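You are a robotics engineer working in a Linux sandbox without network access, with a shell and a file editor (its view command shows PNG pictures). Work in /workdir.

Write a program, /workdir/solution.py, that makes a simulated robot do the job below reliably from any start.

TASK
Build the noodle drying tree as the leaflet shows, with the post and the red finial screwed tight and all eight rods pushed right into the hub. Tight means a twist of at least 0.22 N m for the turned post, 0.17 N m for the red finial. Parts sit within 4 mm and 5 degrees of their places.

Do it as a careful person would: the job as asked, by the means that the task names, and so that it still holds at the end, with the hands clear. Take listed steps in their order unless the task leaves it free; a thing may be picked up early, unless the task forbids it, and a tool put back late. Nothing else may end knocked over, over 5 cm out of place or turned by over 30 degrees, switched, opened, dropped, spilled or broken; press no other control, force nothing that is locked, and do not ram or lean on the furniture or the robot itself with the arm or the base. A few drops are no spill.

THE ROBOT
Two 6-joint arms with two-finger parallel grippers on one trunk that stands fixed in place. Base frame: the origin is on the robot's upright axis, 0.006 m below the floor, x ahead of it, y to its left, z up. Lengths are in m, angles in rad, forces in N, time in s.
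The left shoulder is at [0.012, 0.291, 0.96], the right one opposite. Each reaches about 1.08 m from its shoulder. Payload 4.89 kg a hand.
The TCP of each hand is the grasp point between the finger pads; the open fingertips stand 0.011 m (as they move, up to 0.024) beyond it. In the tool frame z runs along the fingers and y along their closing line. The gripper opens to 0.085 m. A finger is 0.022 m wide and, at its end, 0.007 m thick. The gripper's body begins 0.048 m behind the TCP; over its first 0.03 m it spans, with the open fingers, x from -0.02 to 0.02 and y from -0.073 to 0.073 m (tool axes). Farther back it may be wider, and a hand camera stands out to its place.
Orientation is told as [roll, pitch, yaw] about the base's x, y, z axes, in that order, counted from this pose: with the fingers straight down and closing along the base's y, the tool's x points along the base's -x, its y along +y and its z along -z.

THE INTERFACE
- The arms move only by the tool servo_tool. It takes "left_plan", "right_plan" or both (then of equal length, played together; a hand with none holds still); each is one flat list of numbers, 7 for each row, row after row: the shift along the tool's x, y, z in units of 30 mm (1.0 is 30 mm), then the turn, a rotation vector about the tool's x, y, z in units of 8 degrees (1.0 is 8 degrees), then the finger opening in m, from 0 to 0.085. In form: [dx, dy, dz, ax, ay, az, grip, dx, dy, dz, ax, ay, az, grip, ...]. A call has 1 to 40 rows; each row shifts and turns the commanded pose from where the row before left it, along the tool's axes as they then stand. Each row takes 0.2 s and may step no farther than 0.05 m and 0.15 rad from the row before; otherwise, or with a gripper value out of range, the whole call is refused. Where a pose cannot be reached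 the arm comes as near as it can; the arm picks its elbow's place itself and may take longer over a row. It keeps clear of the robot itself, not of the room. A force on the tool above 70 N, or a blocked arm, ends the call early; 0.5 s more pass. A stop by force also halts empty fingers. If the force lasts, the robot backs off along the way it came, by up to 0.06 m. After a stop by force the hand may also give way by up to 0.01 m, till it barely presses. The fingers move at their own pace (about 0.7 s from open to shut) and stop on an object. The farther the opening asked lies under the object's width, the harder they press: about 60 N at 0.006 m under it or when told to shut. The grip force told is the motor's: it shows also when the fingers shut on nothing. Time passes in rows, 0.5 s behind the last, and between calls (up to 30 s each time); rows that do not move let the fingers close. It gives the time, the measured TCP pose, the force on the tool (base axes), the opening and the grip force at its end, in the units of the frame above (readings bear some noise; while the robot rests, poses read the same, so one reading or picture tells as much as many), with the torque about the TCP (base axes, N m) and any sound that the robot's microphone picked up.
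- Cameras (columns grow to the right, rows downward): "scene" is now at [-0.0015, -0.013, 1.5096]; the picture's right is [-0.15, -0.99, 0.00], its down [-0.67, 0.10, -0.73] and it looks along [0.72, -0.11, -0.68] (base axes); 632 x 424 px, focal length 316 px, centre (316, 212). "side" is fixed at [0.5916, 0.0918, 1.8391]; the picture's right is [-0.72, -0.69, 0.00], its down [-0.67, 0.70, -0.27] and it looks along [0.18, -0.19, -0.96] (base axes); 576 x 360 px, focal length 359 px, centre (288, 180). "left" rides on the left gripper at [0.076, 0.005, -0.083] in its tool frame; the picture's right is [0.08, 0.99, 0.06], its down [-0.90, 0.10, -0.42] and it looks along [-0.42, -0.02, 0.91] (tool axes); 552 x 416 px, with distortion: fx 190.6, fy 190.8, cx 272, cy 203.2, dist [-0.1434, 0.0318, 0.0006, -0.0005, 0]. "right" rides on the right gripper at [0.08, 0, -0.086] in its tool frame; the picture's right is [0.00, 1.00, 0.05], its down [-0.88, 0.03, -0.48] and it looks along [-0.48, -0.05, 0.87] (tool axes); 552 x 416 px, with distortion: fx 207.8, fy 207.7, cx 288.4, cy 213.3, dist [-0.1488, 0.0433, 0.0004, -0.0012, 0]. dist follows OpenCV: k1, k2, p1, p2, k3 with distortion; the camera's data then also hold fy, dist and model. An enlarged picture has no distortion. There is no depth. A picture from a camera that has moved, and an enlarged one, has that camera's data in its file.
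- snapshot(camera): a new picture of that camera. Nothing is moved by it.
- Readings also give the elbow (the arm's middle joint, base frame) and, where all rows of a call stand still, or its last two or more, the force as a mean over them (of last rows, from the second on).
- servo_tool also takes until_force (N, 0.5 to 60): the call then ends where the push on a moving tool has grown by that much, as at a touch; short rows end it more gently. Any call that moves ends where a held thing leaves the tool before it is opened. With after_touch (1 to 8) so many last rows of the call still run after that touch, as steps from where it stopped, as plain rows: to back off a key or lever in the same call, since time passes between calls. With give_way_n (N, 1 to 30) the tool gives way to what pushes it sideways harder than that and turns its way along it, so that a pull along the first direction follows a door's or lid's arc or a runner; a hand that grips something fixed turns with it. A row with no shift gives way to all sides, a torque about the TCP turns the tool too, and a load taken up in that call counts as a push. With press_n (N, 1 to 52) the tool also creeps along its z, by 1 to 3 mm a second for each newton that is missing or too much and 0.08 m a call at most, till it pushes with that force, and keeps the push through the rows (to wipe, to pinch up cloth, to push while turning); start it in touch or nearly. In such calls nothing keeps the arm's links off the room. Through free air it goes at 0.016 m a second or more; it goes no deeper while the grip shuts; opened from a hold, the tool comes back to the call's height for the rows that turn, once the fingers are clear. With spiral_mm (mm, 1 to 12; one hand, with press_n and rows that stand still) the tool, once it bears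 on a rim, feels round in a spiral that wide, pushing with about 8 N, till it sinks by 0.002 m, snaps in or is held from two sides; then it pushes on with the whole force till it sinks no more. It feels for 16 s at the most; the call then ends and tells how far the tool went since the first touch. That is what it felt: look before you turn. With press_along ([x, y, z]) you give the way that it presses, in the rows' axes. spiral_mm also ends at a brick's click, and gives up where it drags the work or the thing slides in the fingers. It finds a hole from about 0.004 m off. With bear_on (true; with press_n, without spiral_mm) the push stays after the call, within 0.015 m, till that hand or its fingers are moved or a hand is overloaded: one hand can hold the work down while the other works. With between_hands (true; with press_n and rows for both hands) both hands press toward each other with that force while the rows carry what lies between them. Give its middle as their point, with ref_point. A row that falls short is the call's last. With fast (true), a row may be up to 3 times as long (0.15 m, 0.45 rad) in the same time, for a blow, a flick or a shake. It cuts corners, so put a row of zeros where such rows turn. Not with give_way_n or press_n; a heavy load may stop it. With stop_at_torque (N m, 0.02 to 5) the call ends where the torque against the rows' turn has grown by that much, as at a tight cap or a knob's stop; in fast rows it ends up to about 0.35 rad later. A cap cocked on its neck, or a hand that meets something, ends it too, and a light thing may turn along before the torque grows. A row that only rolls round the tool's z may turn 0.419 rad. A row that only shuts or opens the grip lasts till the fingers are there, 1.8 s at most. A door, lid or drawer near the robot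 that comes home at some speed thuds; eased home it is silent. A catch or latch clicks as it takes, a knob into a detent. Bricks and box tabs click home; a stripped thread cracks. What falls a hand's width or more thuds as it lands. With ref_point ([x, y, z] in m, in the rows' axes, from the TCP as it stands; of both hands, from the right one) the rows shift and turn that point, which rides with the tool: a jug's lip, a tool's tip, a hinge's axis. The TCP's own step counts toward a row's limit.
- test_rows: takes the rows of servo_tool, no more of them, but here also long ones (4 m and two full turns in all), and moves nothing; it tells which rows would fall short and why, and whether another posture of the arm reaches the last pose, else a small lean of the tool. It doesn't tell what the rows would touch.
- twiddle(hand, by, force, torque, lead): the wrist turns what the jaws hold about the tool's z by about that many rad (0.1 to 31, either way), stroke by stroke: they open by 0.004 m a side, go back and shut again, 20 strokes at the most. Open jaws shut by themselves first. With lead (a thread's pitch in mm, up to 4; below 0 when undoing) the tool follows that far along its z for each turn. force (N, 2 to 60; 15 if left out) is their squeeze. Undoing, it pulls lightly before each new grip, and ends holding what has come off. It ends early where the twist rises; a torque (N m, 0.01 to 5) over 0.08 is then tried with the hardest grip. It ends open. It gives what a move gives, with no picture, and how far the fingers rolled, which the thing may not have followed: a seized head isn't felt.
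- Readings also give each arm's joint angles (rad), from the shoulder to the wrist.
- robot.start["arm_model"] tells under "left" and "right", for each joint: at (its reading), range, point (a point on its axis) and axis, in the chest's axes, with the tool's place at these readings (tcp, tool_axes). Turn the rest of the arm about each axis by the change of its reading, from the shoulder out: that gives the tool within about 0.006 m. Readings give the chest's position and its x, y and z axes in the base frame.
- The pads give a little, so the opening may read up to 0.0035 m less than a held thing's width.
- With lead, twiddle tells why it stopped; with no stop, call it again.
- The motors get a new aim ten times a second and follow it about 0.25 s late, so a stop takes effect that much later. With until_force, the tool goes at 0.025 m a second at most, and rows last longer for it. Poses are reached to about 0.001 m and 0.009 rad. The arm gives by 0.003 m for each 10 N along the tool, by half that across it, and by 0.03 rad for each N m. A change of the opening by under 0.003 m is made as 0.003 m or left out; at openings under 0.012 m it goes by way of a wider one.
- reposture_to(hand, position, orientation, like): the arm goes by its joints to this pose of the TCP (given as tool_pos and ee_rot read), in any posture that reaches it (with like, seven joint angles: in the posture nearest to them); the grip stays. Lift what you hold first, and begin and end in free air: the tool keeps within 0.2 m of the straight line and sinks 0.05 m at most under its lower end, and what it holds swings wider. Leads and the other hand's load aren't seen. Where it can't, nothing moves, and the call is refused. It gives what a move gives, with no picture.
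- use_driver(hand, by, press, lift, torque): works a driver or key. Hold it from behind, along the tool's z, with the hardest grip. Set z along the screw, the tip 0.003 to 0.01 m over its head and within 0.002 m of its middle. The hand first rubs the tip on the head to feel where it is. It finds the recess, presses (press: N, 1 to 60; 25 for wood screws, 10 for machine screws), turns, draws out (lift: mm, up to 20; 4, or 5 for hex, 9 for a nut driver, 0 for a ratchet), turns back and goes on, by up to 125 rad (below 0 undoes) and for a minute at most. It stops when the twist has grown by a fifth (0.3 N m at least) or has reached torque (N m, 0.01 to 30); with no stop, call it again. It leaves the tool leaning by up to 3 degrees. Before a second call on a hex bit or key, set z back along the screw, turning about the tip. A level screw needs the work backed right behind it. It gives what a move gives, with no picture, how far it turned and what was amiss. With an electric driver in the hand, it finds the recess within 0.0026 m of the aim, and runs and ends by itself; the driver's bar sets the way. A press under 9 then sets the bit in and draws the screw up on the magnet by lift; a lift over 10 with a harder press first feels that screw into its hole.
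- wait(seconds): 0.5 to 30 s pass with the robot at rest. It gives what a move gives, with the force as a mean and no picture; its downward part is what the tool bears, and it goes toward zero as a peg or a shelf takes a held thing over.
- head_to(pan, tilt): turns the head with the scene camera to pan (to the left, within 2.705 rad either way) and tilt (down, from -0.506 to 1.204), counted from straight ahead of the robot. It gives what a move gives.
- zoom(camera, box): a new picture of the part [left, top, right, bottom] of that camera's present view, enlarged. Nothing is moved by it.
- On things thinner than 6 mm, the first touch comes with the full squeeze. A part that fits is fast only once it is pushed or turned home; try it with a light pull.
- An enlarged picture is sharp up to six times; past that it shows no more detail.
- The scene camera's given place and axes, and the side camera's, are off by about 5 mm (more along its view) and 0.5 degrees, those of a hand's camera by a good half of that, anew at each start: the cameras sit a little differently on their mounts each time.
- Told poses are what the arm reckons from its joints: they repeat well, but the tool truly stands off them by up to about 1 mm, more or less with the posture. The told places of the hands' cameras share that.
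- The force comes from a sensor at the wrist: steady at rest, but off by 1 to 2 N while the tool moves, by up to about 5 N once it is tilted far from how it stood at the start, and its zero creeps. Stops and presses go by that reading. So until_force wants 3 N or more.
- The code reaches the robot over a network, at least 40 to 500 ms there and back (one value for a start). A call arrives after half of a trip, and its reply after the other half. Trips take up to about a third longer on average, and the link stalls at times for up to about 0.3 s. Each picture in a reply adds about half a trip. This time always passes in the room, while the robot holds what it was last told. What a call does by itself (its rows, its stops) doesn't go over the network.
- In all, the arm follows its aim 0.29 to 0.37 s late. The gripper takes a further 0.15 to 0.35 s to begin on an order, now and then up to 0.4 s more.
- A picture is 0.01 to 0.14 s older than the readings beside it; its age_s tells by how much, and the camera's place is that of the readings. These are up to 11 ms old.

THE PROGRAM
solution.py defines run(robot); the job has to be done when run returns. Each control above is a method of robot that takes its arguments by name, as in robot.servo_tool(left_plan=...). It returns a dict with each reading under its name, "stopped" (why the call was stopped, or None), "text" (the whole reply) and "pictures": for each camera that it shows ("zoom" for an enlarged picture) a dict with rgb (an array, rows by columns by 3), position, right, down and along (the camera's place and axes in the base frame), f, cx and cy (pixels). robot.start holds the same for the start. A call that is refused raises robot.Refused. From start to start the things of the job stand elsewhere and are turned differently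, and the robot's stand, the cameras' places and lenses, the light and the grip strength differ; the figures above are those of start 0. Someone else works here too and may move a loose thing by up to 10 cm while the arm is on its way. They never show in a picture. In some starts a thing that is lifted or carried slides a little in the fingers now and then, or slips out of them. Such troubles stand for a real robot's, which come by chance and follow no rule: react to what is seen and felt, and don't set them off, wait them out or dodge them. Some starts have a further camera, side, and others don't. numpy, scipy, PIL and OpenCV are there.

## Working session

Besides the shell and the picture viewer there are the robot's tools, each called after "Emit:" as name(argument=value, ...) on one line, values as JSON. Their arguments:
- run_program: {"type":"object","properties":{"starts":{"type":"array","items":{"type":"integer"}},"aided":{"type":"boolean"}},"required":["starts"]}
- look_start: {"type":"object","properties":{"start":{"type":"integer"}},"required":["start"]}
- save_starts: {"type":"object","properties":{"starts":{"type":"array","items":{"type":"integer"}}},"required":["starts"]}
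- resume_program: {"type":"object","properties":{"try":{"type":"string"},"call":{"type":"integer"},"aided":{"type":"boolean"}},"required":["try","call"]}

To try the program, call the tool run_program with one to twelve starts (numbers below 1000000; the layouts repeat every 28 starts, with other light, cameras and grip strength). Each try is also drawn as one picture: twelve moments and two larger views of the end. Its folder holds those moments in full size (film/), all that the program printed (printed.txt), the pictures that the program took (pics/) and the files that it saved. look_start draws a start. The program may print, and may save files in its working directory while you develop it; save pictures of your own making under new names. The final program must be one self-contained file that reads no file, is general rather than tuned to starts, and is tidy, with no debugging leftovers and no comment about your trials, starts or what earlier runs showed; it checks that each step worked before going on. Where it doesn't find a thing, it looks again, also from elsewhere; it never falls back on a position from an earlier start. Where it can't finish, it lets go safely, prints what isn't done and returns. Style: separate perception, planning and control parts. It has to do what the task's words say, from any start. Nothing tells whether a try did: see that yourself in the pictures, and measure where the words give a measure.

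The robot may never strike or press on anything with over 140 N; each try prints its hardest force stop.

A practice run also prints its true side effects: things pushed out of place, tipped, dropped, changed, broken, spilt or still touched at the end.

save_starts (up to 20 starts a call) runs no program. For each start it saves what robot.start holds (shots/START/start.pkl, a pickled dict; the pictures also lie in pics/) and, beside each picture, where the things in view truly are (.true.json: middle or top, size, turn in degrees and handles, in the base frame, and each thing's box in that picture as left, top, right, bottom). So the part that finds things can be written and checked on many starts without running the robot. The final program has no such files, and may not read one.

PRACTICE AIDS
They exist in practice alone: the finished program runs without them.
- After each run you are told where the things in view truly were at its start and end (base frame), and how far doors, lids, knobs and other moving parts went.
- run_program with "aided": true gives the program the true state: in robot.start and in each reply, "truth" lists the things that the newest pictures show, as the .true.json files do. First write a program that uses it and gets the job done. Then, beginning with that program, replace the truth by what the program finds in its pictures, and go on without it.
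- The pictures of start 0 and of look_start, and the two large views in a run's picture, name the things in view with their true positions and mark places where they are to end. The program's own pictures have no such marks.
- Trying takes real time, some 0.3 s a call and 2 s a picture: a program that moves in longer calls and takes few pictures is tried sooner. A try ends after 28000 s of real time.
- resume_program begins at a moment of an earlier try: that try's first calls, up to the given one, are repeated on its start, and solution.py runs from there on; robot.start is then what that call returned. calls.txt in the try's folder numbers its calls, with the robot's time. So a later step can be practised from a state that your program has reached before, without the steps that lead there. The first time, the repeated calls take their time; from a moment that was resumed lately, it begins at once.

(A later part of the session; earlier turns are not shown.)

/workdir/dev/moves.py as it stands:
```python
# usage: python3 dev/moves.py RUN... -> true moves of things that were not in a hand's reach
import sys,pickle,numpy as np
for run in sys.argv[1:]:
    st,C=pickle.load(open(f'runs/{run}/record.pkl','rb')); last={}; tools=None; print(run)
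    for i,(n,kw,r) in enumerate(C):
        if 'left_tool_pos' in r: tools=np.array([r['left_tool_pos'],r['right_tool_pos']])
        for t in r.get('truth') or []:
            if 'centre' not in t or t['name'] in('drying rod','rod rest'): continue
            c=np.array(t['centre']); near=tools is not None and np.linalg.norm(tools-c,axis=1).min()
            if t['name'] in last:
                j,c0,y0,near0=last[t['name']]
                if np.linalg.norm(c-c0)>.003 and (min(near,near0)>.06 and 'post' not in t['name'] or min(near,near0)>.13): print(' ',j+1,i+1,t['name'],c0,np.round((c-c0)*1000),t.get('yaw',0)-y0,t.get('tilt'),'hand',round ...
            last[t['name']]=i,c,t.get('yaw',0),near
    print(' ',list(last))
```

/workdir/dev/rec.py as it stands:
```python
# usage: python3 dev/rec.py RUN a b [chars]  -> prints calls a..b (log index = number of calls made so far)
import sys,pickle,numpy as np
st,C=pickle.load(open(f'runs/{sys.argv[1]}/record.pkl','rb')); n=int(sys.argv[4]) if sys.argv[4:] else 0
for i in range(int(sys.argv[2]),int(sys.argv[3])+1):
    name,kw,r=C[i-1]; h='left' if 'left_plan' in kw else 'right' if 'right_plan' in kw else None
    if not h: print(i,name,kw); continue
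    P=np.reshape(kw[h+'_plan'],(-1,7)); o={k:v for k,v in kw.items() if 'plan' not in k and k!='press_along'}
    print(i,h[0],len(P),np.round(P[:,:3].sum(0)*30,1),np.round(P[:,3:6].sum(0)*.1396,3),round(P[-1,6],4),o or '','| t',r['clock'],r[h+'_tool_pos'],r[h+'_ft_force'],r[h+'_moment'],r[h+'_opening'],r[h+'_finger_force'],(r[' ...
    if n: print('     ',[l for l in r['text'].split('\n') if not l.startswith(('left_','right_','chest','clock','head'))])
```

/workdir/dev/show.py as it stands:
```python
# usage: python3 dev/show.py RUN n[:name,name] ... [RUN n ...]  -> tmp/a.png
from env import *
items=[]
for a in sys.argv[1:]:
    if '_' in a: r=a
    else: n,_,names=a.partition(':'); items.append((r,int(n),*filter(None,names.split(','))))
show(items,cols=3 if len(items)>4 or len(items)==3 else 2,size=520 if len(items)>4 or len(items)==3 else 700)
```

```bash
cd /workdir && cat src/52_skills.py src/60_job.py
```

```text
class Hands:
    """Taking, passing, joining and turning parts. Each of these checks itself and raises Trouble if it fails."""

    def __init__(self, bench):
        self.bench, self.rig, self.planner = bench, bench.rig, bench.planner

    def reach_for(self, part, grip):
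        """Brings the open fingers round a part, after a last look at it from close by."""
        bench, rig, hand = self.bench, self.rig, grip.hand
        planned = bench.where(part) @ grip.pose
        rig.asked[hand] = min(grip.width + WIDE_PLAY, 0.085)
        bench.go(hand, backed(planned, STANDOFF if np.isfinite(self.planner.strain(hand, backed(planned))) else 0.035))
        if part.carrier is None:
            bench.watch_lying(hand, part)
        elif part.carrier in HANDS:
            if fit_widely([(part, bench.look_at(hand, part))], Freedom(part, 0.003, 0.03)) < 0.45:
                raise Trouble(f"the {hand} hand does not see the {part.shape.name} that it is offered")
        else:
            bench.watch_tree(hand, part)
        pose = bench.where(part) @ grip.pose
        if norm(place(pose) - place(planned)) > 0.007:
            raise Trouble(f"the {part.shape.name} has moved")
        rig.asked[hand] = grip.width + PLAY
        rig.settle(hand, backed(pose, 0.03))
        stop = rig.slide(hand, pose, 0.004, until_force=7)
        note("reach", hand, (place(pose) - place(planned)) * 1000, (place(inverse(pose) @ rig.tools[hand])) * 1000, stop)  #DBG
        if stop and norm(place(rig.tools[hand]) - place(pose)) > 0.003:
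            rig.slide(hand, backed(pose, 0.035))
            self.planner.shunned.append(pose)
            raise Trouble(f"the fingers met something beside the {part.shape.name}")

    def close_on(self, part, grip, squeeze=0.008):
        self.rig.set_fingers(grip.hand, grip.width - squeeze)
        note("closed", self.rig.opening(grip.hand) - grip.width, self.rig.reply[grip.hand + "_finger_force"], self.rig.force(grip.hand))  #DBG
        if not -0.0045 < self.rig.opening(grip.hand) - grip.width < 0.004:
            self.planner.shunned.append(self.rig.tools[grip.hand])
            self.let_go(grip.hand, max(grip.width, self.rig.opening(grip.hand)))
            raise Trouble(f"the {grip.hand} hand did not get hold of the {part.shape.name}")

    def let_go(self, hand, width=None):
        self.rig.set_fingers(hand, (width or self.rig.opening(hand)) + PLAY)
        self.rig.slide(hand, backed(self.rig.tools[hand], 0.04))

    def pick_up(self, part, sockets):
        """Takes a part from the table; where it has to be tipped first, a finger goes under its edge and lifts that."""
        plans = [(self.planner.pick(part, sockets, tipping), tipping) for tipping in tippings(part)]
        grip, tipping = min(plans or [(self.planner.pick(part, sockets), None)], key=lambda plan: plan[0].cost)
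        if grip.cost > HOPELESS + HANDOVER_COST + 10:
            part.lost = True
            raise Trouble(f"no hand can get at the {part.shape.name}")
        self.bench.go_home(OTHER[grip.hand])
        note("take", part.shape.name, grip.hand, "cost", grip.cost, "at", place(grip.pose), axis(grip.pose), "tool", axis(self.bench.where(part) @ grip.pose))  #DBG
        if tipping is None:
            self.reach_for(part, grip)
        else:
            self.reach_for(part, grip._replace(pose=tipping @ scooping(grip.pose), width=0.085 - PLAY))
            self.rig.set_fingers(grip.hand, grip.width + PLAY)
            self.rig.slide(grip.hand, part.pose @ tipping @ grip.pose, 0.003)
        self.take(part, grip)

    def take(self, part, grip):
        """Closes on a part between the fingers, and lifts it off the table or has the other hand let go."""
        rig, giver = self.rig, part.carrier
        self.close_on(part, grip)
        part.pose, part.carrier = inverse(grip.pose), grip.hand
        if giver:
            self.let_go(giver)
        else:
            tool = rig.tools[grip.hand]
            rig.follow(grip.hand, np.concatenate([line(tool, lifted(tool), 0.01), [backed(lifted(tool), 0.015)]]))
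        self.bench.watch_held(part)

    def plan_mounting(self, part, sockets):
        """For a part as it now sits in the hand: the cost of mounting it, the socket and the tool's pose there."""
        held = Grasps(inverse(part.pose)[None], np.array([self.rig.opening(part.carrier)]), np.zeros(1))
        costs, indices, poses = self.planner.mounting(part.carrier, part.shape, held, sockets, 72)
        note("mounting cost", costs[0], axis(poses[0]))  #DBG
        return costs[0], sockets[indices[0]], poses[0]

    def fetch(self, part, sockets):
        """Gets a part into a hand that can mount it. Returns the socket and the tool's pose there."""
        if part.carrier is None:
            self.pick_up(part, sockets)
        for patience in (2, 4, 8, 12):
            cost, socket, pose = self.plan_mounting(part, sockets)
            if cost < HANDOVER_COST + patience:
                self.bench.go_home(OTHER[part.carrier])
                return socket, pose
            offer, grip = self.planner.handover(part, sockets)
            self.bench.go_home(grip.hand)
            self.bench.go(part.carrier, offer)
            self.bench.watch_held(part)
            note("take", part.shape.name, grip.hand, "cost", grip.cost, "at", place(grip.pose), axis(grip.pose), "tool", axis(self.bench.where(part) @ grip.pose))  #DBG
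            self.reach_for(part, grip)
            self.take(part, grip)
        raise Trouble(f"no hand can bring the {part.shape.name} to its place")

    def present(self, part, sockets):
        """Brings a part just before a socket, in line with it. Returns the socket and the tool's pose when home."""
        bench, rig = self.bench, self.rig
        socket, pose = self.fetch(part, sockets)
        hand = part.carrier

        def aim(gap):
            return lined_up(pose, pose @ part.pose, bench.where(socket.base) @ socket.pose @ motion(gap * UP))

        landmark = socket.base if socket.base.shape.name == "hub" else bench.foot
        bench.go(hand, self.planner.vantage(hand, aim(socket.depth + 0.025), landmark))
        bench.watch_tree(hand)
        for _ in range(3):
            bench.watch_held(part)
            if not alike(aim(0), pose, 0.015, 0.1):
                raise Trouble(f"the {part.shape.name} is no longer held as planned")
            bench.go(hand, self.planner.in_sight(part, aim(socket.depth + 0.014)))
            if bench.watch_joint(part, socket) > 0.7:
                break
        if norm(place(rig.tools[hand]) - place(aim(socket.depth + 0.014))) > 0.015:
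            rig.settle(hand, aim(socket.depth + 0.014))
        rig.settle(hand, aim(socket.depth + 0.004))
        return socket, aim(0)

    def push(self, hand, home, way):
        """Pushes gently toward the tool's home pose till it gets no farther. Returns how far short of home it stops."""
        rig = self.rig
        short = (place(home) - place(rig.tools[hand])) @ way
        for _ in range(6):
            stop = rig.slide(hand, motion(0.01 * way) @ home, 0.0012, until_force=float(4 - 3 * way[2]))
            before, short = short, (place(home) - place(rig.tools[hand])) @ way
            note("push", apply(inverse(frame(place(home), -way, UP + .1 * X)), place(rig.tools[hand])) * 1000, rig.force(hand), bool(stop))  #DBG
            if not stop or before - short < 0.0006:
                break
        return short

    def sideways_push(self, hand, way, idle):
        """Leans on what has stopped the tool; returns the direction in which that pushes it aside, if it does."""
        rig = self.rig
        rig.follow(hand, np.array([motion(0.0012 * way) @ rig.aims[hand]] * 4))
        force = rig.force(hand) - idle
        aside = force - (force @ way) * way
        note("lean", force @ way, aside)  #DBG
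        return unit(aside) if norm(aside) > max(-0.27 * force @ way, 0.5) else None

    def work_in(self, hand, home, socket):
        """Pushes a held part into a socket: it yields to a chamfer, and feels about if it meets the rim.

        Returns whether the part came to a stop at its home.
        """
        rig, seat = self.rig, self.bench.where(socket.base) @ socket.pose
        way, idle = -axis(seat), rig.force(hand)
        for offset in ((0, 0), (2.5, 0), (-2.5, 0), (0, 2.5), (0, -2.5), (5, 0), (-5, 0), (7.5, 0), (-7.5, 0)):
            aim = motion(seat[:3, :2] @ offset / 1000) @ home
            for nudges in range(7):
                if nudges or any(offset):
                    rig.slide(hand, motion(-(short + 0.002) * way) @ aim, 0.002)
                short = self.push(hand, aim, way)
                if short < 0.003:
                    rig.slide(hand, motion(0.0007 * way) @ rig.aims[hand])  # takes up what the stop has given way
                    return short > -0.008
                aside = self.sideways_push(hand, way, idle)
                rig.slide(hand, motion(-0.003 * way) @ rig.aims[hand])
                if aside is None or nudges > 2 and short > 0.7 * socket.depth:
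                    break
                aim = motion(0.0013 * aside) @ aim
            if short < 0.7 * socket.depth:
                break
        return False

    def attach(self, part, socket, gap=0.0):
        """Notes that a held part now sits in a socket, and lets go of it."""
        hand, held = part.carrier, inverse(self.bench.where(socket.base)) @ self.bench.where(part)
        droop = motion(turn=-DROOP * Y * (part.shape.name == "rod"), about=part.shape.level(ROD_PIVOT) * UP)
        part.carrier, part.seat = socket.base, socket.pose @ droop
        part.pose = frame(apply(part.seat, gap * UP), axis(part.seat), axis(held, 0))
        self.let_go(hand)

    def plug_in(self, part, sockets):
        """Slides a part all the way into one of the sockets."""
        socket, home = self.present(part, sockets)
        rig, hand, out = self.rig, part.carrier, axis(self.bench.where(socket.base) @ socket.pose)
        if not self.work_in(hand, home, socket) or not rig.holds(hand):
            inside = socket.depth + (place(home) - place(rig.tools[hand])) @ out
            rig.slide(hand, motion((inside + 0.015) * out) @ rig.tools[hand], 0.004)
            self.planner.shunned.append(home)
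            raise Trouble(f"the {part.shape.name} did not go in")
        self.attach(part, socket)

    def start_thread(self, part, socket):
        """Sets a threaded part on, gives it a first turn and tries it with a light pull."""
        rig = self.rig
        socket, home = self.present(part, [socket])
        hand = part.carrier
        short = self.push(hand, home, -UP)
        press = dict(press_n=6, press_along=(-rig.tools[hand][2, :3]).tolist())
        if short > socket.depth - 0.002:
            rig.stay(hand, 3, spiral_mm=3, **press)
            note("spiral", rig.reply["text"][-300:])  #DBG
        stop = rig.swing(hand, -FIRST_STROKE, place(self.bench.where(part)), step=0.06, **press)
        seated = rig.tools[hand]
        note("first stroke", (place(seated) - place(home))[2] * 1000, rig.force(hand), stop)  #DBG
        for _ in range(2):  # the first pull only takes the press off
            stop = rig.slide(hand, motion(0.015 * UP) @ seated, 0.001, until_force=6)
            note("pull", (place(rig.tools[hand]) - place(seated)) * 1000, rig.force(hand), bool(stop))  #DBG
            if not stop or not rig.holds(hand):
                raise Trouble(f"the thread of the {part.shape.name} did not catch")
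        self.attach(part, socket, seated[2, 3] - home[2, 3])

    def screw_down(self, part):
        """Turns a started part, stroke by stroke, till it is tight."""
        bench, rig = self.bench, self.rig
        grip, stroke = self.planner.turning(part, (-5.0, -3.0, -2.2, -1.5, -0.9), place(bench.foot.pose))
        note("screw", grip.hand, grip.cost, stroke, grip.width, grip.hand and axis(grip.pose))  #DBG
        if grip.cost > HOPELESS + 10:
            raise Trouble(f"no hand can turn the {part.shape.name}")
        hand = grip.hand
        bench.go_home(OTHER[hand])
        self.reach_for(part, grip)
        start, centre = bench.where(part) @ grip.pose, place(bench.foot.pose)
        snug = tight = False
        for _ in range(6 + int(60 / -stroke)):
            rig.settle(hand, start)
            if snug:
                snug, tight = False, self.tighten(part, grip, centre)
                if tight:
                    break
            else:
                snug, sunk, felt = self.spin_down(part, grip, stroke, centre)
                start, centre = motion(felt - sunk * UP) @ start, centre + felt
            rig.swing(hand, angle_near(start @ inverse(rig.tools[hand]), -stroke / 2), centre)
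        self.let_go(hand, grip.width)
        if not tight:
            self.planner.shunned.append(start)
            raise Trouble(f"the {part.shape.name} does not get tight")
        note("tight, gap left", (part.pose[2, 3] - part.seat[2, 3]) * 1000)  #DBG
        part.pose = part.seat

    def spin_down(self, part, grip, stroke, centre):
        """One stroke with a soft grip.

        Returns whether the twist rose, how far the part sank, and how far off the centre its axis was felt to be.
        """
        rig, hand = self.rig, grip.hand
        self.close_on(part, grip, squeeze=0.003)
        gripped = rig.tools[hand]
        stop = rig.swing(hand, stroke, centre, LEAD * stroke, stop_at_torque=0.11)
        turn = rig.tools[hand] @ inverse(gripped)
        sunk = min(-LEAD * angle_near(turn, stroke / 2), part.pose[2, 3] - part.seat[2, 3])
        note("stroke", angle_near(turn, stroke / 2), rig.twist(hand, centre), rig.force(hand), pivot_offset(turn, centre) * 1000, bool(stop))  #DBG
        part.pose = motion(-sunk * UP) @ part.pose
        rig.set_fingers(hand, grip.width + PLAY)
        return bool(stop), sunk, pivot_offset(turn, centre)

    def tighten(self, part, grip, centre):
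        """Turns on in small steps with a hard grip, bearing down so that the foot does not spin, and opens.

        Returns whether the part came to a hard stop with a twist well past tight.
        """
        rig, hand = self.rig, grip.hand
        slack, twists = rig.twist(hand, centre), [0.0]
        self.close_on(part, grip)
        rig.slide(hand, motion(-0.003 * UP) @ rig.aims[hand])
        for count in range(75):
            rig.follow(hand, swung(rig.aims[hand], [-0.011] * 2, centre))
            twists.append(rig.twist(hand, centre) - slack)
            seated = twists[-1] > np.clip(np.median(twists[-7:]) + 0.12, FIRM_TWIST, 1.5 * FIRM_TWIST)
            if seated or count > 4 and max(twists) < 0.075:
                break
        note("  force", rig.force(hand))  #DBG
        rig.slide(hand, motion(0.003 * UP) @ rig.aims[hand])
        rig.set_fingers(hand, grip.width + PLAY)
        drift = rig.twist(hand, centre) - slack
        note("  twists", np.round(twists, 2), "drift", drift)  #DBG
        return seated and twists[-1] - drift > 1.25 * THREADS[part.shape.name]

    def reseat(self, rod, grip, hole, angle=0.0):
        """Grips a rod in its hole, swings the hub round by it if an angle is given, levels it and pushes it home."""
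        bench, rig, hand = self.bench, self.rig, grip.hand
        bench.go_home(OTHER[hand])
        self.reach_for(rod, grip)
        self.close_on(rod, grip)
        if angle:
            start = rig.tools[hand]
            rig.swing(hand, angle, place(bench.foot.pose), step=0.05)
            hole.base.pose = swung(hole.base.pose, turn_of(rig.tools[hand] @ inverse(start))[2], np.zeros(3))
            note("hub turned", angle, rig.force(hand))  #DBG
        level = bench.where(hole.base) @ hole.pose
        home = lined_up(rig.tools[hand], bench.where(rod), level)
        rig.slide(hand, motion(max(rod.offset[2], 0.002) * axis(level)) @ home, 0.002)
        self.work_in(hand, home, hole)
        self.let_go(hand)
        rod.pose = rod.seat

    def straighten(self, rod, grip):
        """Guides a rod that points aside in its hole into line, between fingers that do not quite shut on it."""
        in_line = lined_up(grip.pose, np.eye(4), inverse(rod.pose) @ rod.seat)
        self.bench.go_home(OTHER[grip.hand])
        self.reach_for(rod, grip._replace(pose=in_line, width=grip.width + PLAY))
        for play in (0.009, 0.005, 0.001):
            self.rig.set_fingers(grip.hand, grip.width + play)
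        note("guided", self.rig.opening(grip.hand) - grip.width, self.rig.reply[grip.hand + "_finger_force"])  #DBG
        self.let_go(grip.hand)
        rod.pose = rod.seat

    def lay_down(self, part):
        """Lays a held part on a free spot of the table."""
        self.bench.go_home(OTHER[part.carrier])
        hand, pose = part.carrier, self.planner.laying(part)
        self.bench.go(hand, motion(0.03 * UP) @ pose)
        self.rig.slide(hand, motion(-0.01 * UP) @ pose, 0.002, until_force=4)
        part.pose, part.carrier, part.lost = self.bench.where(part), None, True
        self.let_go(hand)


class Job:
    """The leaflet's steps, in their order. A step that fails is tried again from what is then seen."""

    def __init__(self, robot):
        self.rig = Rig(robot, parts=[])
        self.bench = Bench(self.rig)
        self.hands, self.planner = Hands(self.bench), self.bench.planner
        self.allowances = iter(np.linspace(0.0014, 0.0022, 9))  # how far off a rod may sit, at each check in turn

    def steps(self):
        yield "finding the parts", self.bench.survey
        yield "screwing the post into the foot", self.fit_post
        yield "putting the hub on the post", self.fit_hub
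        yield "screwing the finial on", self.fit_finial
        for number in range(1, 9):
            yield f"pushing rod {number} in", partial(self.fit_rods, number)
        yield "checking the rods", self.check_rods

    def part(self, name):
        return self.bench.named(name)[0]

    def socket_for(self, name, base, level, own_level, depth):
        """A socket where a level of the part meets a level of its base; all in mm of the table of kinds."""
        shape, base = self.part(name).shape, self.part(base)
        return Socket(base, motion((base.shape.level(level) - shape.level(own_level)) * UP), depth * shape.size / 1000)

    def holes(self):
        hub, rod = self.part("hub"), self.part("rod").shape
        return [Socket(hub, frame((0.0185 * rod.size + rod.half) * out + hub.shape.level(13) * UP, out, UP),
                       hub.shape.radius - 0.0185 * rod.size) for out in heading(np.arange(8) * np.pi / 4)]

    def filled(self):
        """The rods in the hub, by the numbers of their holes."""
        return {round(bearing(place(part.pose)) / (np.pi / 4)) % 8: part
                for part in self.bench.mounted() if part.shape.name == "rod"}

    def screw_on(self, part, socket):
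        if part.carrier is not socket.base:
            self.hands.start_thread(part, socket)
        self.hands.screw_down(part)

    def fit_post(self):
        self.screw_on(self.part("post"), self.socket_for("post", "foot", 30, 12, 12))

    def fit_hub(self):
        self.hands.plug_in(self.part("hub"), [self.socket_for("hub", "post", 166.8, 0, 55.2)])

    def fit_finial(self):
        self.screw_on(self.part("finial"), self.socket_for("finial", "hub", 44, 0, 11.2))

    def fit_rods(self, count):
        """Adds rods, each next to those before, till the hub has so many."""
        while len(self.filled()) < count:
            filled = self.filled()
            holes = [hole for k, hole in enumerate(self.holes())
                     if k not in filled and (not filled or (k + 1) % 8 in filled or (k - 1) % 8 in filled)]
            held = [rod for rod in self.bench.named("rod") if rod.carrier in HANDS]
            rod = held[0] if held else self.choose_rod(holes)
            self.hands.plug_in(rod, holes)

    def choose_rod(self, holes):
        """The rod that is easiest to bring to one of the holes; turns the hub first if that helps much."""
        lying = [rod for rod in self.bench.named("rod") if rod.carrier is None]
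        nearest = {min(lying, key=lambda rod: norm(place(rod.pose) - arm.base)) for arm in self.rig.arms.values()}
        costs = {rod: self.planner.pick(rod, holes).cost for rod in lying if rod in nearest}
        if min(costs.values()) > 4.5:
            costs = {rod: self.planner.pick(rod, holes).cost for rod in lying}
        rod = min(costs, key=costs.get)
        note("rod costs", np.array(list(costs.values())))  #DBG
        if costs[rod] > 4.5 and self.filled():
            self.bring_holes_round(rod, holes, costs[rod] - 2.5)
        return rod

    def bring_holes_round(self, rod, holes, worth):
        """Turns the hub, if that lowers the cost of fitting the rod to less than `worth`."""
        hub, costs = self.part("hub"), {}
        pose = hub.pose
        for angle in np.radians([45, -45, 90, -90, 135, -135]):
            hub.pose = swung(pose, angle, np.zeros(3))
            costs[angle] = self.planner.pick(rod, holes).cost
        hub.pose = pose
        angles = sorted((angle for angle in costs if costs[angle] < worth), key=costs.get)
        note("turn costs", np.array(list(costs.values())))  #DBG
        if angles:
            self.turn_hub(angles)

    def turn_hub(self, angles):
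        """Turns the hub by one of the angles, if one of its rods is in reach for that."""
        plans = [(number, rod, *self.planner.turning(rod, angles, place(self.bench.foot.pose)))
                 for number, rod in self.filled().items()]
        number, rod, grip, angle = min(plans, key=lambda plan: plan[2].cost)
        note("turn", angle, grip.hand, grip.cost)  #DBG
        if grip.cost < HOPELESS:
            self.hands.reseat(rod, grip, self.holes()[number], angle)

    def check_rods(self):
        """Looks the tree over and trues up the rods that sit off their places, till none does."""
        self.fit_rods(8)
        for allowance in self.allowances:
            self.bench.inspect_tree()
            if any(part.lost for part in self.bench.parts):
                raise Trouble("a part is not seen on the tree")
            strays = [(rod, self.holes()[number]) for number, rod in self.filled().items()
                      if max(abs(rod.offset[1]), rod.offset[2] / 1.3) > allowance]
            if not strays:
                return
            for rod, hole in strays:
                self.true_up(rod, hole)
        raise Impasse("the rods do not stay in their places")

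    def true_up(self, rod, hole):
        """Pushes a rod home or straightens it; one that is well off but out of reach is brought round instead."""
        _, aside, gap = rod.offset
        grip, _ = self.planner.turning(rod, [0.0], place(self.bench.foot.pose))
        note("true up", rod.offset * 1000, grip.hand, grip.cost, grip.hand and place(grip.pose), grip.hand and axis(self.bench.where(rod) @ grip.pose))  #DBG
        if grip.cost > HOPELESS / 2:
            if norm(rod.offset[1:]) > 0.0025:
                self.turn_hub(np.radians([90, -90, 135, -135, 45]))
        elif gap > 1.3 * abs(aside):
            self.hands.reseat(rod, grip, hole)
        else:
            self.hands.straighten(rod, grip)

    def take_stock(self, failures):
        """Notes what the hands have lost and finds what is missing; the more has failed, the more thoroughly."""
        bench = self.bench
        for part in bench.held():
            if not self.rig.holds(part.carrier):
                part.pose, part.carrier, part.lost = bench.where(part), None, True
                bench.tree_in_doubt = True
            elif failures == Trouble.tries // 2:
                self.hands.lay_down(part)
        if bench.table.space is not None and (bench.tree_in_doubt or failures % 3 == 2):
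            bench.inspect_tree()
        for part in bench.parts:
            if part.lost:
                bench.find_again(part)

    def persist(self, step):
        self.planner.shunned.clear()
        for failures in itertools.count():
            try:
                self.take_stock(failures)
                return step()
            except Trouble as trouble:
                note("TROUBLE", trouble)  #DBG
                if failures + 1 >= trouble.tries:
                    raise

    def withdraw(self):
        """Lays down what the hands still hold and takes them out of the way, as far as that can be done."""
        for hand in HANDS * 3:
            with suppress(Trouble):
                for part in self.bench.held():
                    if part.carrier == hand and self.rig.holds(hand):
                        self.hands.lay_down(part)
                self.bench.go_home(hand)


def run(robot):
    job = Job(robot)
    steps = list(job.steps())
    for index, (title, step) in enumerate(steps):
        note("=====", title, job.rig.reply["clock"])  #DBG
        try:
            job.persist(step)
        except Trouble as trouble:
            print(f"Stopped because {trouble}. Not done: {', '.join(title for title, _ in steps[index:])}.")
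            break
    else:
        print("The noodle drying tree is built.")
    job.withdraw()
```

```bash
cd /workdir && cat src/32_plan.py
```

```text
Grasps = namedtuple("Grasps", "pose width cost")  # tool poses in the part's frame
Grip = namedtuple("Grip", "hand pose width cost")  # one chosen grasp
Leg = namedtuple("Leg", "start end narrow")  # from one posture to another, each joint moving evenly
Socket = namedtuple("Socket", "base pose depth")  # a part goes in along its -z, by `depth`, to this pose on `base`

PLAY = 0.011  # how much wider than a part the fingers open
WIDE_PLAY = 0.035  # and how much wider while the camera looks at it
STANDOFF = 0.05  # how far before a grasp the hand stops to look
HOPELESS = 25.0  # a plan that costs this much would touch something
HANDOVER_COST = 12.0
FIRST_STROKE = 0.9  # the turn that starts a thread
TURNED_OVER = motion(turn=np.pi * X)


def spins(count):
    return motion(turn=np.linspace(0, 2 * np.pi, count, endpoint=False)[:, None] * UP)


def backed(pose, distance=STANDOFF):
    return pose @ motion(-distance * UP)


def lifted(pose):
    return motion(0.03 * UP) @ backed(pose, 0.003)


def swung(pose, angles, centre):
    """A pose turned about the upright line through a centre."""
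    return motion(turn=np.asarray(angles)[..., None] * UP, about=centre) @ pose


def symmetries(shape, count):
    """Turns that leave a part as good as it was."""
    return np.concatenate([spins(count), spins(count) @ TURNED_OVER]) if shape.name == "rod" else spins(count)


def approaches(shape, count):
    """Turns about its axis from which a part can be pinched; the hub's boss lines itself up in the jaws."""
    if shape.kind.sides == 8:
        return np.concatenate([spins(8) @ motion(turn=skew * UP) for skew in (0, -0.14, 0.14)]), np.repeat([0, 4, 4], 8)
    return symmetries(shape, count), 0


@lru_cache(maxsize=None)
def grasps_of(shape):
    """All grasps at a part's pinches, from one side of it, that keep the gripper off the part."""
    pinches, widths = shape.pinches()
    index, slant, side, depth = combinations(range(len(widths)), np.radians(np.arange(0, 181, 7.5)), (-1, 1),
                                             (0.004, 0.0065, 0.009, 0.014))
    pinch, width = pinches[index], widths[index]
    forward = np.sin(slant)[:, None] * X - np.cos(slant)[:, None] * UP
    pose = pinch @ frame((depth - fingertip(width))[:, None] * forward, forward, np.cross(side[:, None] * Y, forward))
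    free = np.ones(len(pose), bool)
    for distance, play in ((0, 0.007), (0.012, PLAY), (0.025, PLAY)):
        balls = moved(backed(pose, distance), gripper_balls(width + play))
        free &= np.all(shape.distance(balls[..., :3]) - balls[..., 3] > 0.0014 + 0.1 * balls[..., 3], 1)
    balls = moved(pose, np.concatenate([gripper_balls(width), pad_face(width)], 1))
    free &= np.all(shape.distance(balls[..., :3]) - balls[..., 3] > -0.001, 1)
    off_axis, _, height = place(pinch).T
    cost = (2.75 * ramp(depth, 0.011, 0) + 0.3 * ramp(depth, 0.015, 0) + 3 * ramp(shape.half - height, 0.009, 0)
            + 15 * np.abs(height * np.sin(slant)) + 150 * np.abs(off_axis))
    return Grasps(pose[free], width[free], cost[free])


def tippings(part):
    """A hub that stands on its boss has to be tipped over an edge of that before it can be pinched."""
    shape = part.shape
    if shape.name != "hub" or part.pose[2, 2] > -0.95:
        return []
    return list(spins(8) @ motion(turn=-0.62 * Y, about=(shape.radii[-1], 0, shape.half)) @ inverse(spins(8)))


def scooping(grasp):
    """Where the fully open hand has one finger under a hub's edge, so that closing tips the hub into this grasp."""
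    return backed(motion(0.014 * UP) @ grasp, -0.003)


def cheapest(costs, extra):
    """The index and total of the least of `costs` plus `extra`, which is reckoned only where it can matter."""
    order = np.argsort(costs, axis=None)
    best = None, np.inf
    for start in range(0, np.isfinite(costs).sum(), 300):
        batch = np.unravel_index(order[start:min(start + 300, np.isfinite(costs).sum())], costs.shape)
        if costs[batch][0] >= min(best[1], 2 * HOPELESS):
            break
        totals = costs[batch] + extra(*batch)
        if totals.min() < best[1]:
            best = tuple(index[totals.argmin()] for index in batch), totals.min()
    return best


class Planner:
    """Chooses grasps and ways by their cost: awkward postures and nearness to things cost, contact is hopeless."""

    def __init__(self, rig, table, parts):
        self.rig, self.table, self.parts = rig, table, parts
        self.shunned = []  # tool poses at which something has just gone wrong

    def strain(self, hand, poses):
        """The cost of the arm's postures; infinite out of reach."""
        q = self.rig.arms[hand].solve(poses)
        tilt = np.arccos(np.clip(-poses[..., 2, 2], -1, 1))
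        cost = (4 * ramp(q[..., 2], 0.65, 0.15) ** 2 + ramp(np.abs(q[..., 5]), 2.6, 3.0)
                + 1.5 * tilt ** 2 + 6 * ramp(tilt, 1.0, 1.6))
        for pose in self.shunned:
            cost = cost + 3 * np.all(np.abs(poses - pose) < (0.25, 0.25, 0.25, 0.012), (-1, -2))
        return np.where(q[..., 2] > 0.15, cost, np.inf)

    def crowding(self, hand, poses, opening, ignore=(), margin=0.003):
        """The cost of how near the arm, and what it holds, come to other things."""
        opening = np.broadcast_to(opening, poses.shape[:-2])
        balls = [self.rig.balls(hand, poses, opening)]
        balls += [moved(poses @ part.pose, part.shape.balls) for part in self.parts
                  if part.carrier == hand and part not in ignore]
        balls = np.nan_to_num(np.concatenate(balls, -2))
        centres, radii = balls[..., :3], balls[..., 3]
        distance = self.table.distance(centres)
        for part in self.parts:
            if part not in ignore and part.carrier != hand and (part.carrier or not part.lost):
                pose = part.where(self.rig.tools)
                near = np.abs(centres - place(pose)).max(-1) < part.shape.extent + 1.5 * radii + np.max(margin)
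                distance[near] = np.minimum(distance[near], part.shape.distance(apply(inverse(pose), centres[near])))
        other = self.rig.balls(OTHER[hand])
        gap, nearest = cKDTree(other[:, :3]).query(centres, distance_upper_bound=0.2)
        distance = np.minimum(distance, gap - other[nearest % len(other), 3])
        squeeze = np.max(1 - (distance - radii) / (margin + 0.45 * radii), -1).clip(0, 4)
        return 4 * squeeze ** 2 + 60 * np.maximum(squeeze - 0.75, 0)

    def mounting(self, hand, shape, grasps, sockets, count=24):
        """For each grasp: the least cost of putting the part into a socket, that socket and the tool's pose."""
        homes = np.array([socket.base.where(self.rig.tools) @ socket.pose for socket in sockets])
        poses = homes[:, None] @ symmetries(shape, count) @ grasps.pose[:, None, None]
        stages = [motion(share * (sockets[0].depth + 0.025) * axis(homes))[:, None] @ poses for share in (0, 0.5, 1)]
        mouths = place(homes) - shape.half * axis(homes)
        cost = (np.maximum(self.strain(hand, poses), self.strain(hand, stages[-1]))
                + self.blindness(hand, poses, mouths[:, None], axis(homes)[:, None]))
        if shape.name in THREADS:
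            stages.append(swung(poses, -FIRST_STROKE, mouths[0]))
            cost = cost + self.swing_strain(hand, poses, -FIRST_STROKE, mouths[0])
        shortlist = np.argsort(cost.reshape(len(cost), -1), 1)[:, :count // 3]
        index = (np.arange(len(cost))[:, None], *np.unravel_index(shortlist, cost.shape[1:]))
        cost, ok = cost[index], np.isfinite(cost[index])
        held = [part for part in self.parts if part.carrier in HANDS]
        opening = np.broadcast_to(grasps.width[:, None] + PLAY, ok.shape)[ok]
        with self.rig.imagined_home(OTHER[hand]):
            cost[ok] += np.max([self.crowding(hand, stage[index][ok], opening, held) for stage in stages], 0)
        best = np.arange(len(cost)), cost.argmin(1)
        return cost[best], index[1][best], poses[index][best]

    def blindness(self, hand, poses, mouths, outward):
        """The cost of working at mouths that lie far from the hand's camera, behind the gripper, or facing away."""
        eye = place(self.rig.mounts[hand])
        sight = mouths - place(poses) - poses[..., :3, :3] @ eye
        averted = np.sum(unit(sight) * outward, -1)
        sight = np.einsum("...ji,...j->...i", poses[..., :3, :3], sight)
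        passing = eye[2] + sight[..., 2] * eye[0] / np.maximum(-sight[..., 0], 0.01)
        return 20 * (norm(sight) - 0.1) + 8 * ramp(passing, 0.025, 0.0) + 4 * ramp(averted, 0.35, 0.55)

    def swing_strain(self, hand, poses, angle, centre):
        """The worst strain while poses turn about an upright line; infinite where the wrist would have to unwind."""
        way = np.array([swung(poses, share * angle, centre) for share in np.linspace(0, 1, 3 + int(abs(angle) / 0.8))])
        jumps = np.abs(np.diff(self.rig.arms[hand].solve(way)[..., 5], axis=0)).max(0) > 2
        return np.where(jumps, np.inf, self.strain(hand, way).max(0))

    def pick(self, part, sockets, tipping=None):
        """The best grip on a lying part, or on it when tipped, minding that it is to go into one of the sockets."""
        grasps, (turns, skew_cost) = grasps_of(part.shape), approaches(part.shape, 72)
        lying, local = part.pose if tipping is None else part.pose @ tipping, turns @ grasps.pose[:, None]
        poses = lying @ local
        best = Grip(None, None, None, np.inf)
        for hand in HANDS:
            cost = np.maximum(self.strain(hand, poses), self.strain(hand, lifted(poses)))
            usable = np.isfinite(cost).any(1)
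            if not usable.any():
                continue
            onward = self.mounting(hand, part.shape, Grasps(*(field[usable] for field in grasps)), sockets)[0]
            cost[usable] += (grasps.cost[usable] + np.minimum(onward, HANDOVER_COST))[:, None] + skew_cost

            def crowding(i, j):
                stages = [(poses[i, j], 0), (poses[i, j], PLAY), (backed(poses[i, j], 0.025), PLAY),
                          (backed(poses[i, j]), WIDE_PLAY), (lifted(poses[i, j]), 0)]
                if tipping is not None:
                    stages.append((lying @ scooping(local[i, j]), 0.085 - grasps.width[i]))
                return np.max([self.crowding(hand, stage, grasps.width[i] + play, [part]) for stage, play in stages], 0)

            with self.rig.imagined_home(OTHER[hand]):
                index, total = cheapest(np.where(cost < best.cost, cost, np.inf), crowding)
            if total < best.cost:
                best = Grip(hand, local[index], grasps.width[index[0]], total)
        return best

    def handover(self, part, sockets):
        """Where the hand that holds a part should offer it, and the other hand's grip on it."""
        giver, taker = part.carrier, OTHER[part.carrier]
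        grasps, (turns, skew_cost) = grasps_of(part.shape), approaches(part.shape, 12)
        onward = self.mounting(taker, part.shape, grasps, sockets)[0]
        local = motion(turn=bearing(axis(inverse(part.pose), 1)) * UP * (part.shape.kind.sides > 8)) @ turns
        local = local @ grasps.pose[:, None]
        holding = moved(inverse(part.pose), gripper_balls(self.rig.opening(giver) + PLAY))
        taking = moved(local, gripper_balls(grasps.width + PLAY)[:, None])
        gap = np.min([np.min(norm(taking[..., :3] - ball[:3]) - 1.25 * (taking[..., 3] + ball[3]), -1)
                      for ball in holding], 0)
        spread = np.arccos(np.clip(axis(local) @ axis(inverse(part.pose)), -1, 1))
        cost = (grasps.cost + np.minimum(onward, HANDOVER_COST + 3))[:, None] + skew_cost + 2 * ramp(gap, 0.01, 0)
        cost = np.where(gap > 0.001, cost + 3 * ramp(spread, 1.6, 3), np.inf)
        i, j = np.unravel_index(np.argsort(cost, axis=None)[:40], cost.shape)

        front = np.arange(0.6, 0.9, 0.02)[:, None] * X
        spot = front[np.argmax(self.table.margin(front) > 0.13)] + (self.table.height + 0.22) * UP
        tilt, toward, roll = combinations(np.radians([15, 30, 45, 60, 75]), *[np.radians(np.arange(0, 360, 20))] * 2)
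        attitudes = motion(turn=tilt[:, None] * heading(toward)) @ frame(np.zeros(3), -UP, heading(roll))
        spots = spot + np.array([(0, 0, 0), (-0.08, 0, 0.16)])
        offers = (motion(spots)[:, None] @ attitudes @ motion(-place(part.pose))).reshape(-1, 4, 4)
        takes = offers[:, None] @ part.pose @ local[i, j]
        total = self.strain(giver, offers)[:, None] + self.strain(taker, takes) + cost[i, j]

        def crowding(offer, take):
            first = self.rig.balls(giver, offers[offer], np.full(len(offer), 0.04))
            second = self.rig.balls(taker, takes[offer, take], grasps.width[i[take]])
            first, second = first[:, first[0, :, 3] > 0.03, None], second[:, None, second[0, :, 3] > 0.02]
            between = np.min(norm(first[..., :3] - second[..., :3]) - first[..., 3] - second[..., 3], (1, 2))
            with self.rig.imagined_home(taker):
                giving = self.crowding(giver, offers[offer], 0.04, margin=0.03)
            with self.rig.imagined_home(giver):
                receiving = self.crowding(taker, takes[offer, take], 0.04, [part], 0.03)
            parting = self.strain(giver, backed(offers[offer])) + self.strain(taker, backed(takes[offer, take]))
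            return giving + receiving + 0.2 * parting + HOPELESS * ramp(between, 0.05, 0.01) ** 2

        index, total = cheapest(total, crowding)
        if total > HOPELESS + HANDOVER_COST:
            raise Trouble(f"the {part.shape.name} cannot be passed to the other hand")
        offer, take = index
        return offers[offer], Grip(taker, local[i[take], j[take]], grasps.width[i[take]], total)

    def turning(self, part, angles, centre):
        """The best grip on a mounted part for turning it about the tree by one of the angles, and that angle.

        Earlier angles are preferred; so are upright, wide grips on a thread, and level ones far out on a rod.
        """
        grasps, turns = grasps_of(part.shape), symmetries(part.shape, 24)
        local = turns @ grasps.pose[:, None]
        poses = part.where(self.rig.tools) @ local
        grasp, turn = np.nonzero(poses[..., 2, 2] < -0.45)
        poses, best = poses[grasp, turn], (Grip(None, None, None, np.inf), 0.0)
        if part.shape.name in THREADS:
            weakness = 8 * norm(poses[:, :2, 2]) + 5 * ramp(grasps.width[grasp], 0.03, 0.018)
        else:
            weakness = 8 * np.abs(poses[:, 2, 1]) + 3 * ramp(norm((place(poses) - centre)[:, :2]), 0.18, 0.08)
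        for hand, (rank, angle) in itertools.product(HANDS, enumerate(angles)):
            cost = (self.swing_strain(hand, poses, angle, centre) + 0.3 * self.strain(hand, backed(poses, 0.035))
                    + grasps.cost[grasp] + 0.7 * rank + weakness)

            def crowding(i):
                opening = grasps.width[grasp[i]] + PLAY
                riders = [other for other in self.parts if other.carrier is not None]
                way = swung(poses[i], np.linspace(0.25, 1, 4)[:, None] * angle, centre)
                return np.maximum(self.crowding(hand, poses[i], opening, [part]),
                                  self.crowding(hand, way, opening, riders).max(0))

            with self.rig.imagined_home(OTHER[hand]):
                index, total = cheapest(np.where(cost < best[0].cost, cost, np.inf), crowding)
            if total < best[0].cost:
                best = Grip(hand, local[grasp[index], turn[index]], grasps.width[grasp[index]], total), angle
        return best

    def laying(self, part):
        """The tool's pose for laying a held part on a free spot of the table, as flat as the grip allows."""
        hand, shape = part.carrier, part.shape
        spots = self.table.grid[::10, ::10].reshape(-1, 3)
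        room = np.minimum(self.table.margin(spots) - 0.05, self.table.space[::10, ::10, 0].ravel())
        for other in self.parts:
            if other.carrier is None and not other.lost:
                room = np.minimum(room, other.shape.distance(apply(inverse(other.pose), spots + 0.015 * UP)))
        spots = spots[room > min(shape.extent + 0.02, 0.6 * room.max())]
        flats = motion(turn=np.radians(shape.kind.rests[0][0]) * Y) @ symmetries(shape, 24) @ inverse(part.pose)
        flat = flats[flats[:, 2, 2].argmin()]
        tips = np.outer((0, 0.25, 0.5, 0.75), turn_between(axis(flat), -UP))
        tools = [motion(-apply(tool @ part.pose, shape.mesh)[..., 2].min() * UP) @ tool
                 for tool in motion(turn=tips) @ flat]
        poses = motion(spots)[:, None, None] @ spins(12)[:, None] @ tools
        cost = self.strain(hand, poses) + 3 * norm(place(poses) - place(self.rig.tools[hand])) + 8 * norm(tips)
        index, total = cheapest(cost, lambda *at: self.crowding(hand, poses[at], self.rig.opening(hand) + PLAY, [part]))
        if total > HOPELESS:
            raise Trouble(f"there is no spot to lay the {shape.name} down")
        return poses[index]

    def vantage(self, hand, near, target):
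        """A pose of the hand, turned like `near` and not far from it, from which its camera sees a part well."""
        shifts = np.stack(combinations((-0.04, 0, 0.04, 0.08), (-0.04, 0, 0.04), (0, -0.04, -0.08)), -1)
        poses, pose = near @ motion(shifts), target.where(self.rig.tools)
        seen = []
        for tool in poses:
            view = self.rig.preview(hand, **{hand: tool})
            eye = apply(inverse(pose), view.eye)
            shown = view.shows(apply(pose, target.shape.outline(eye, 40)[0]), target)
            seen.append(shown.sum() / max(len(shown), 1) * ramp(norm(eye), 0.07, 0.11))
        cost = self.strain(hand, poses) + self.crowding(hand, poses, self.rig.opening(hand), margin=0.02)
        return poses[np.argmin(cost + 12 * norm(shifts) - 6 * np.minimum(seen, 0.85))]

    def in_sight(self, part, tool):
        """A pose of the hand that holds a part, raised if only then the scene camera sees one of the part's ends."""
        poses, ends = motion(np.outer((0, 0.03, 0.05), UP)) @ tool, np.outer((-1, 1), part.shape.half * UP)
        seen = [self.rig.preview("scene", **{part.carrier: pose}).shows(apply(pose @ part.pose, ends), part).any()
                for pose in poses]
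        return poses[np.argmax(seen & np.isfinite(self.strain(part.carrier, poses)))]

    def lookout(self, hand, spot, target, roll):
        """A pose above all clutter from which the hand's camera sees a spot of the table and a target."""
        outward = unit((spot - self.rig.arms[hand].base) * (1, 1, 0))
        nearer, extra = combinations(np.arange(0, 0.7, 0.03), (0, 0.3, -0.3))
        eyes = spot * (1, 1, 0) - nearer[:, None] * outward + max(self.table.height + 0.49, spot[2] + 0.35) * UP
        right = heading(bearing(outward) + np.pi / 2 + (roll + extra) * self.rig.arms[hand].mirror[1, 1])
        poses = frame(eyes, (spot + target) / 2 - eyes, right) @ motion(turn=-0.3 * X) @ inverse(self.rig.mounts[hand])
        return poses[np.argmax(self.strain(hand, poses) < 3.5)]

    def route(self, hand, goal):
        """The legs that lead the hand through free air to a goal.

        The legs of the shortest way through a set of waypoints are checked, and made dearer, till that way stays.
        """
        rig, arm, ends = self.rig, self.rig.arms[hand], np.array([self.rig.tools[hand], goal])
        inward = bearing(arm.base - place(ends))
        shifts = [up * (UP + 0.1 * heading(inward)) for up in (0.05, 0.13, 0.26)]
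        shifts += [up * UP + (0.05 + 0.3 * up) * heading(inward + turn)
                   for up in (0.02, 0.13, 0.26) for turn in np.arange(5) * 0.4 * np.pi]
        nodes = arm.solve(np.concatenate([ends, backed(ends, 0.06), backed(ends, 0.16), *(motion(shifts) @ ends),
                                          [rig.homes[hand]]]))
        nodes[0] = rig.posture(hand)
        if np.isnan(nodes[1, 0]):
            raise Trouble("a pose is out of reach")
        nodes = nodes[~np.isnan(nodes[:, 0])]
        spots, opening = place(arm.forward(nodes)), max(rig.opening(hand), rig.asked[hand])
        costs = 0.5 + 4 * norm(spots[:, None] - spots) + 0.5 * np.abs(nodes[:, None] - nodes).max(-1)
        worst = {}
        while True:
            order, previous = [1], dijkstra(costs, indices=0, return_predecessors=True)[1]
            while order[0]:
                order.insert(0, previous[order[0]])
            legs = [tuple(sorted(leg)) for leg in zip(order, order[1:])]
            if all(leg in worst for leg in legs):
                if max(worst[leg] for leg in legs) > 2: note("route", hand, order, np.array([worst[leg] for leg in legs]), len(worst))  #DBG
                return [Leg(nodes[a], nodes[b], worst[leg] > 5) for a, b, leg in zip(order, order[1:], legs)]
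            for a, b in set(legs) - set(worst):
                poses = sweep(arm, nodes[a], nodes[b], 0.4)
                away = norm(place(poses)[:, None] - place(ends)).min(1, keepdims=True)
                crowding = self.crowding(hand, poses, opening, margin=np.minimum(0.004 + 0.3 * away, 0.04))
                costs[a, b] = costs[b, a] = costs[a, b] + 0.5 * crowding.sum() + crowding.max()
                worst[a, b] = crowding.max()


def sweep(arm, start, end, pace=1.0):
    """Tool poses from one posture to another, without the first, at most `pace` times a row's limit apart."""
    coarse = arm.forward(np.linspace(start, end, 13))
    steps = inverse(coarse[:-1]) @ coarse[1:]
    count = 12 * max(norm(place(steps)).max() / 0.044, norm(turn_of(steps)).max() / 0.135) / pace
    return arm.forward(np.linspace(start, end, int(count) + 2)[1:])


def lined_up(tool, held, home):
    """The tool's pose that brings the axis and middle of a held part onto those of its home."""
    way = axis(held) * np.sign(axis(held) @ axis(home))
    return motion(place(home) - place(held), turn_between(way, axis(home)), place(held)) @ tool
```

```bash
cd /workdir && python3 dev/show.py 041_start5036 51 70 80 && python3 dev/moves.py 041_start5036 | head -30 && python3 dev/rec.py 041_start5036 50 54 | cut -c1-400
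```

```text
041_start5036
  80 81 marble foot [0.864 0.127 0.757] [-73.  10.   0.] 0.0 0 hand 0.18 0.21
  ['marble foot', 'eight-sided hub', 'turned post', 'red finial', 'tonic water can', 'post block', 'leaflet', 'durum flour crock']
50 l 18 [-202.1 -293.7  387.4] [-0.009 -0.005 -2.035] 0.0657  | t 109.6 [0.9237, 0.3082, 0.8196] [0.2, -0.2, 0.9] [0.01, 0.03, 0.0] 0.0663 0.1 
51 snapshot {'camera': 'left'}
52 l 4 [-0.4 -0.2 20. ] [-0.001 -0.     0.003] 0.0417  | t 111.5 [0.9236, 0.3092, 0.8001] [-0.4, 0.3, 0.0] [-0.06, -0.05, -0.02] 0.0422 0.0 
53 l 8 [ 0.   0.1 30.1] [-0.001 -0.001  0.001] 0.0417 {'until_force': 7} | t 113.4 [0.9235, 0.3091, 0.7879] [-0.3, -0.4, 2.3] [-0.01, -0.01, 0.01] 0.0422 0.1 stopped in row 6 (left ha
54 l 2 [  0.    0.1 -17. ] [-0.001 -0.     0.   ] 0.0417  | t 114.6 [0.9238, 0.3091, 0.8045] [0.2, -0.1, -0.9] [-0.01, 0.03, -0.03] 0.0422 0.0 
```

View /workdir/tmp/a.png

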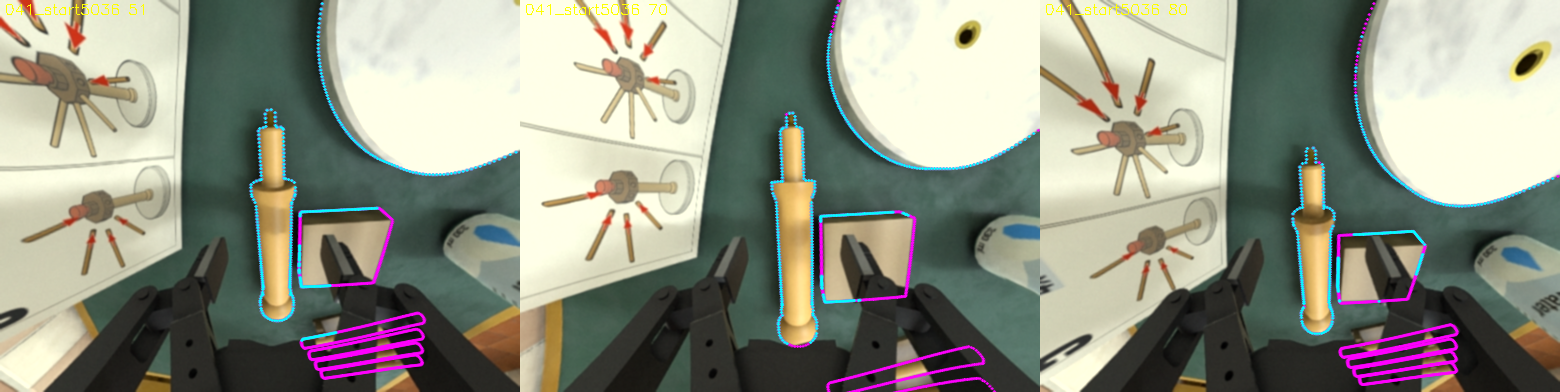

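```bash
cd /workdir && ls runs | tail -3; for p in 033 034 035 036 038 039 040 041; do echo "== $p $(ls -d runs/${p}_* | wc -l)"; cat runs/${p}_*/log.txt 2>/dev/null | grep TROUBLE | sed 's/^\[[0-9]*\] //' | sort | uniq -c; done
```

```text
041_start5028
041_start5032
041_start5036
== 033 1
== 034 6
      9 TROUBLE a part is not seen on the tree
     21 TROUBLE laid down
      1 TROUBLE the finial is not seen in the right hand
      1 TROUBLE the hub is not where it was
      1 TROUBLE the left hand was stopped on its way: stopped in row 4 (left hand): the force on the tool changed by as much as was asked; the commanded pose now lies on the row's line, as far along as the tool got
      1 TROUBLE the right hand was stopped on its way: stopped in row 20 (right hand): the arm was blocked (forearm on something outside); the commanded pose is now the measured one
      1 TROUBLE the rod did not go in
      2 TROUBLE the rod has moved
      8 TROUBLE the rod was not found
      6 TROUBLE the tree is not where it was
      2 TROUBLE there is no spot to lay the post down
== 035 1
== 036 12
      1 TROUBLE the left hand was stopped on its way: stopped in row 7 (left hand): the held thing left the tool; the commanded pose is now the measured one
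      3 TROUBLE the right hand did not get hold of the post
      1 TROUBLE the rod is no longer held as planned
== 038 0
== 039 0
== 040 10
      1 TROUBLE the hub is not seen in the left hand
      2 TROUBLE the rod did not go in
== 041 12
      4 TROUBLE the fingers met something beside the post
      2 TROUBLE the fingers met something beside the rod
      1 TROUBLE the hub did not go in
      2 TROUBLE the post is not seen in the left hand
      1 TROUBLE the rod did not go in
      2 TROUBLE the rod is no longer held as planned
      2 TROUBLE the thread of the post did not catch
      1 TROUBLE the tree is not where it wasls: cannot access 'runs/038_*': No such file or directory
ls: cannot access 'runs/039_*': No such file or directory
```

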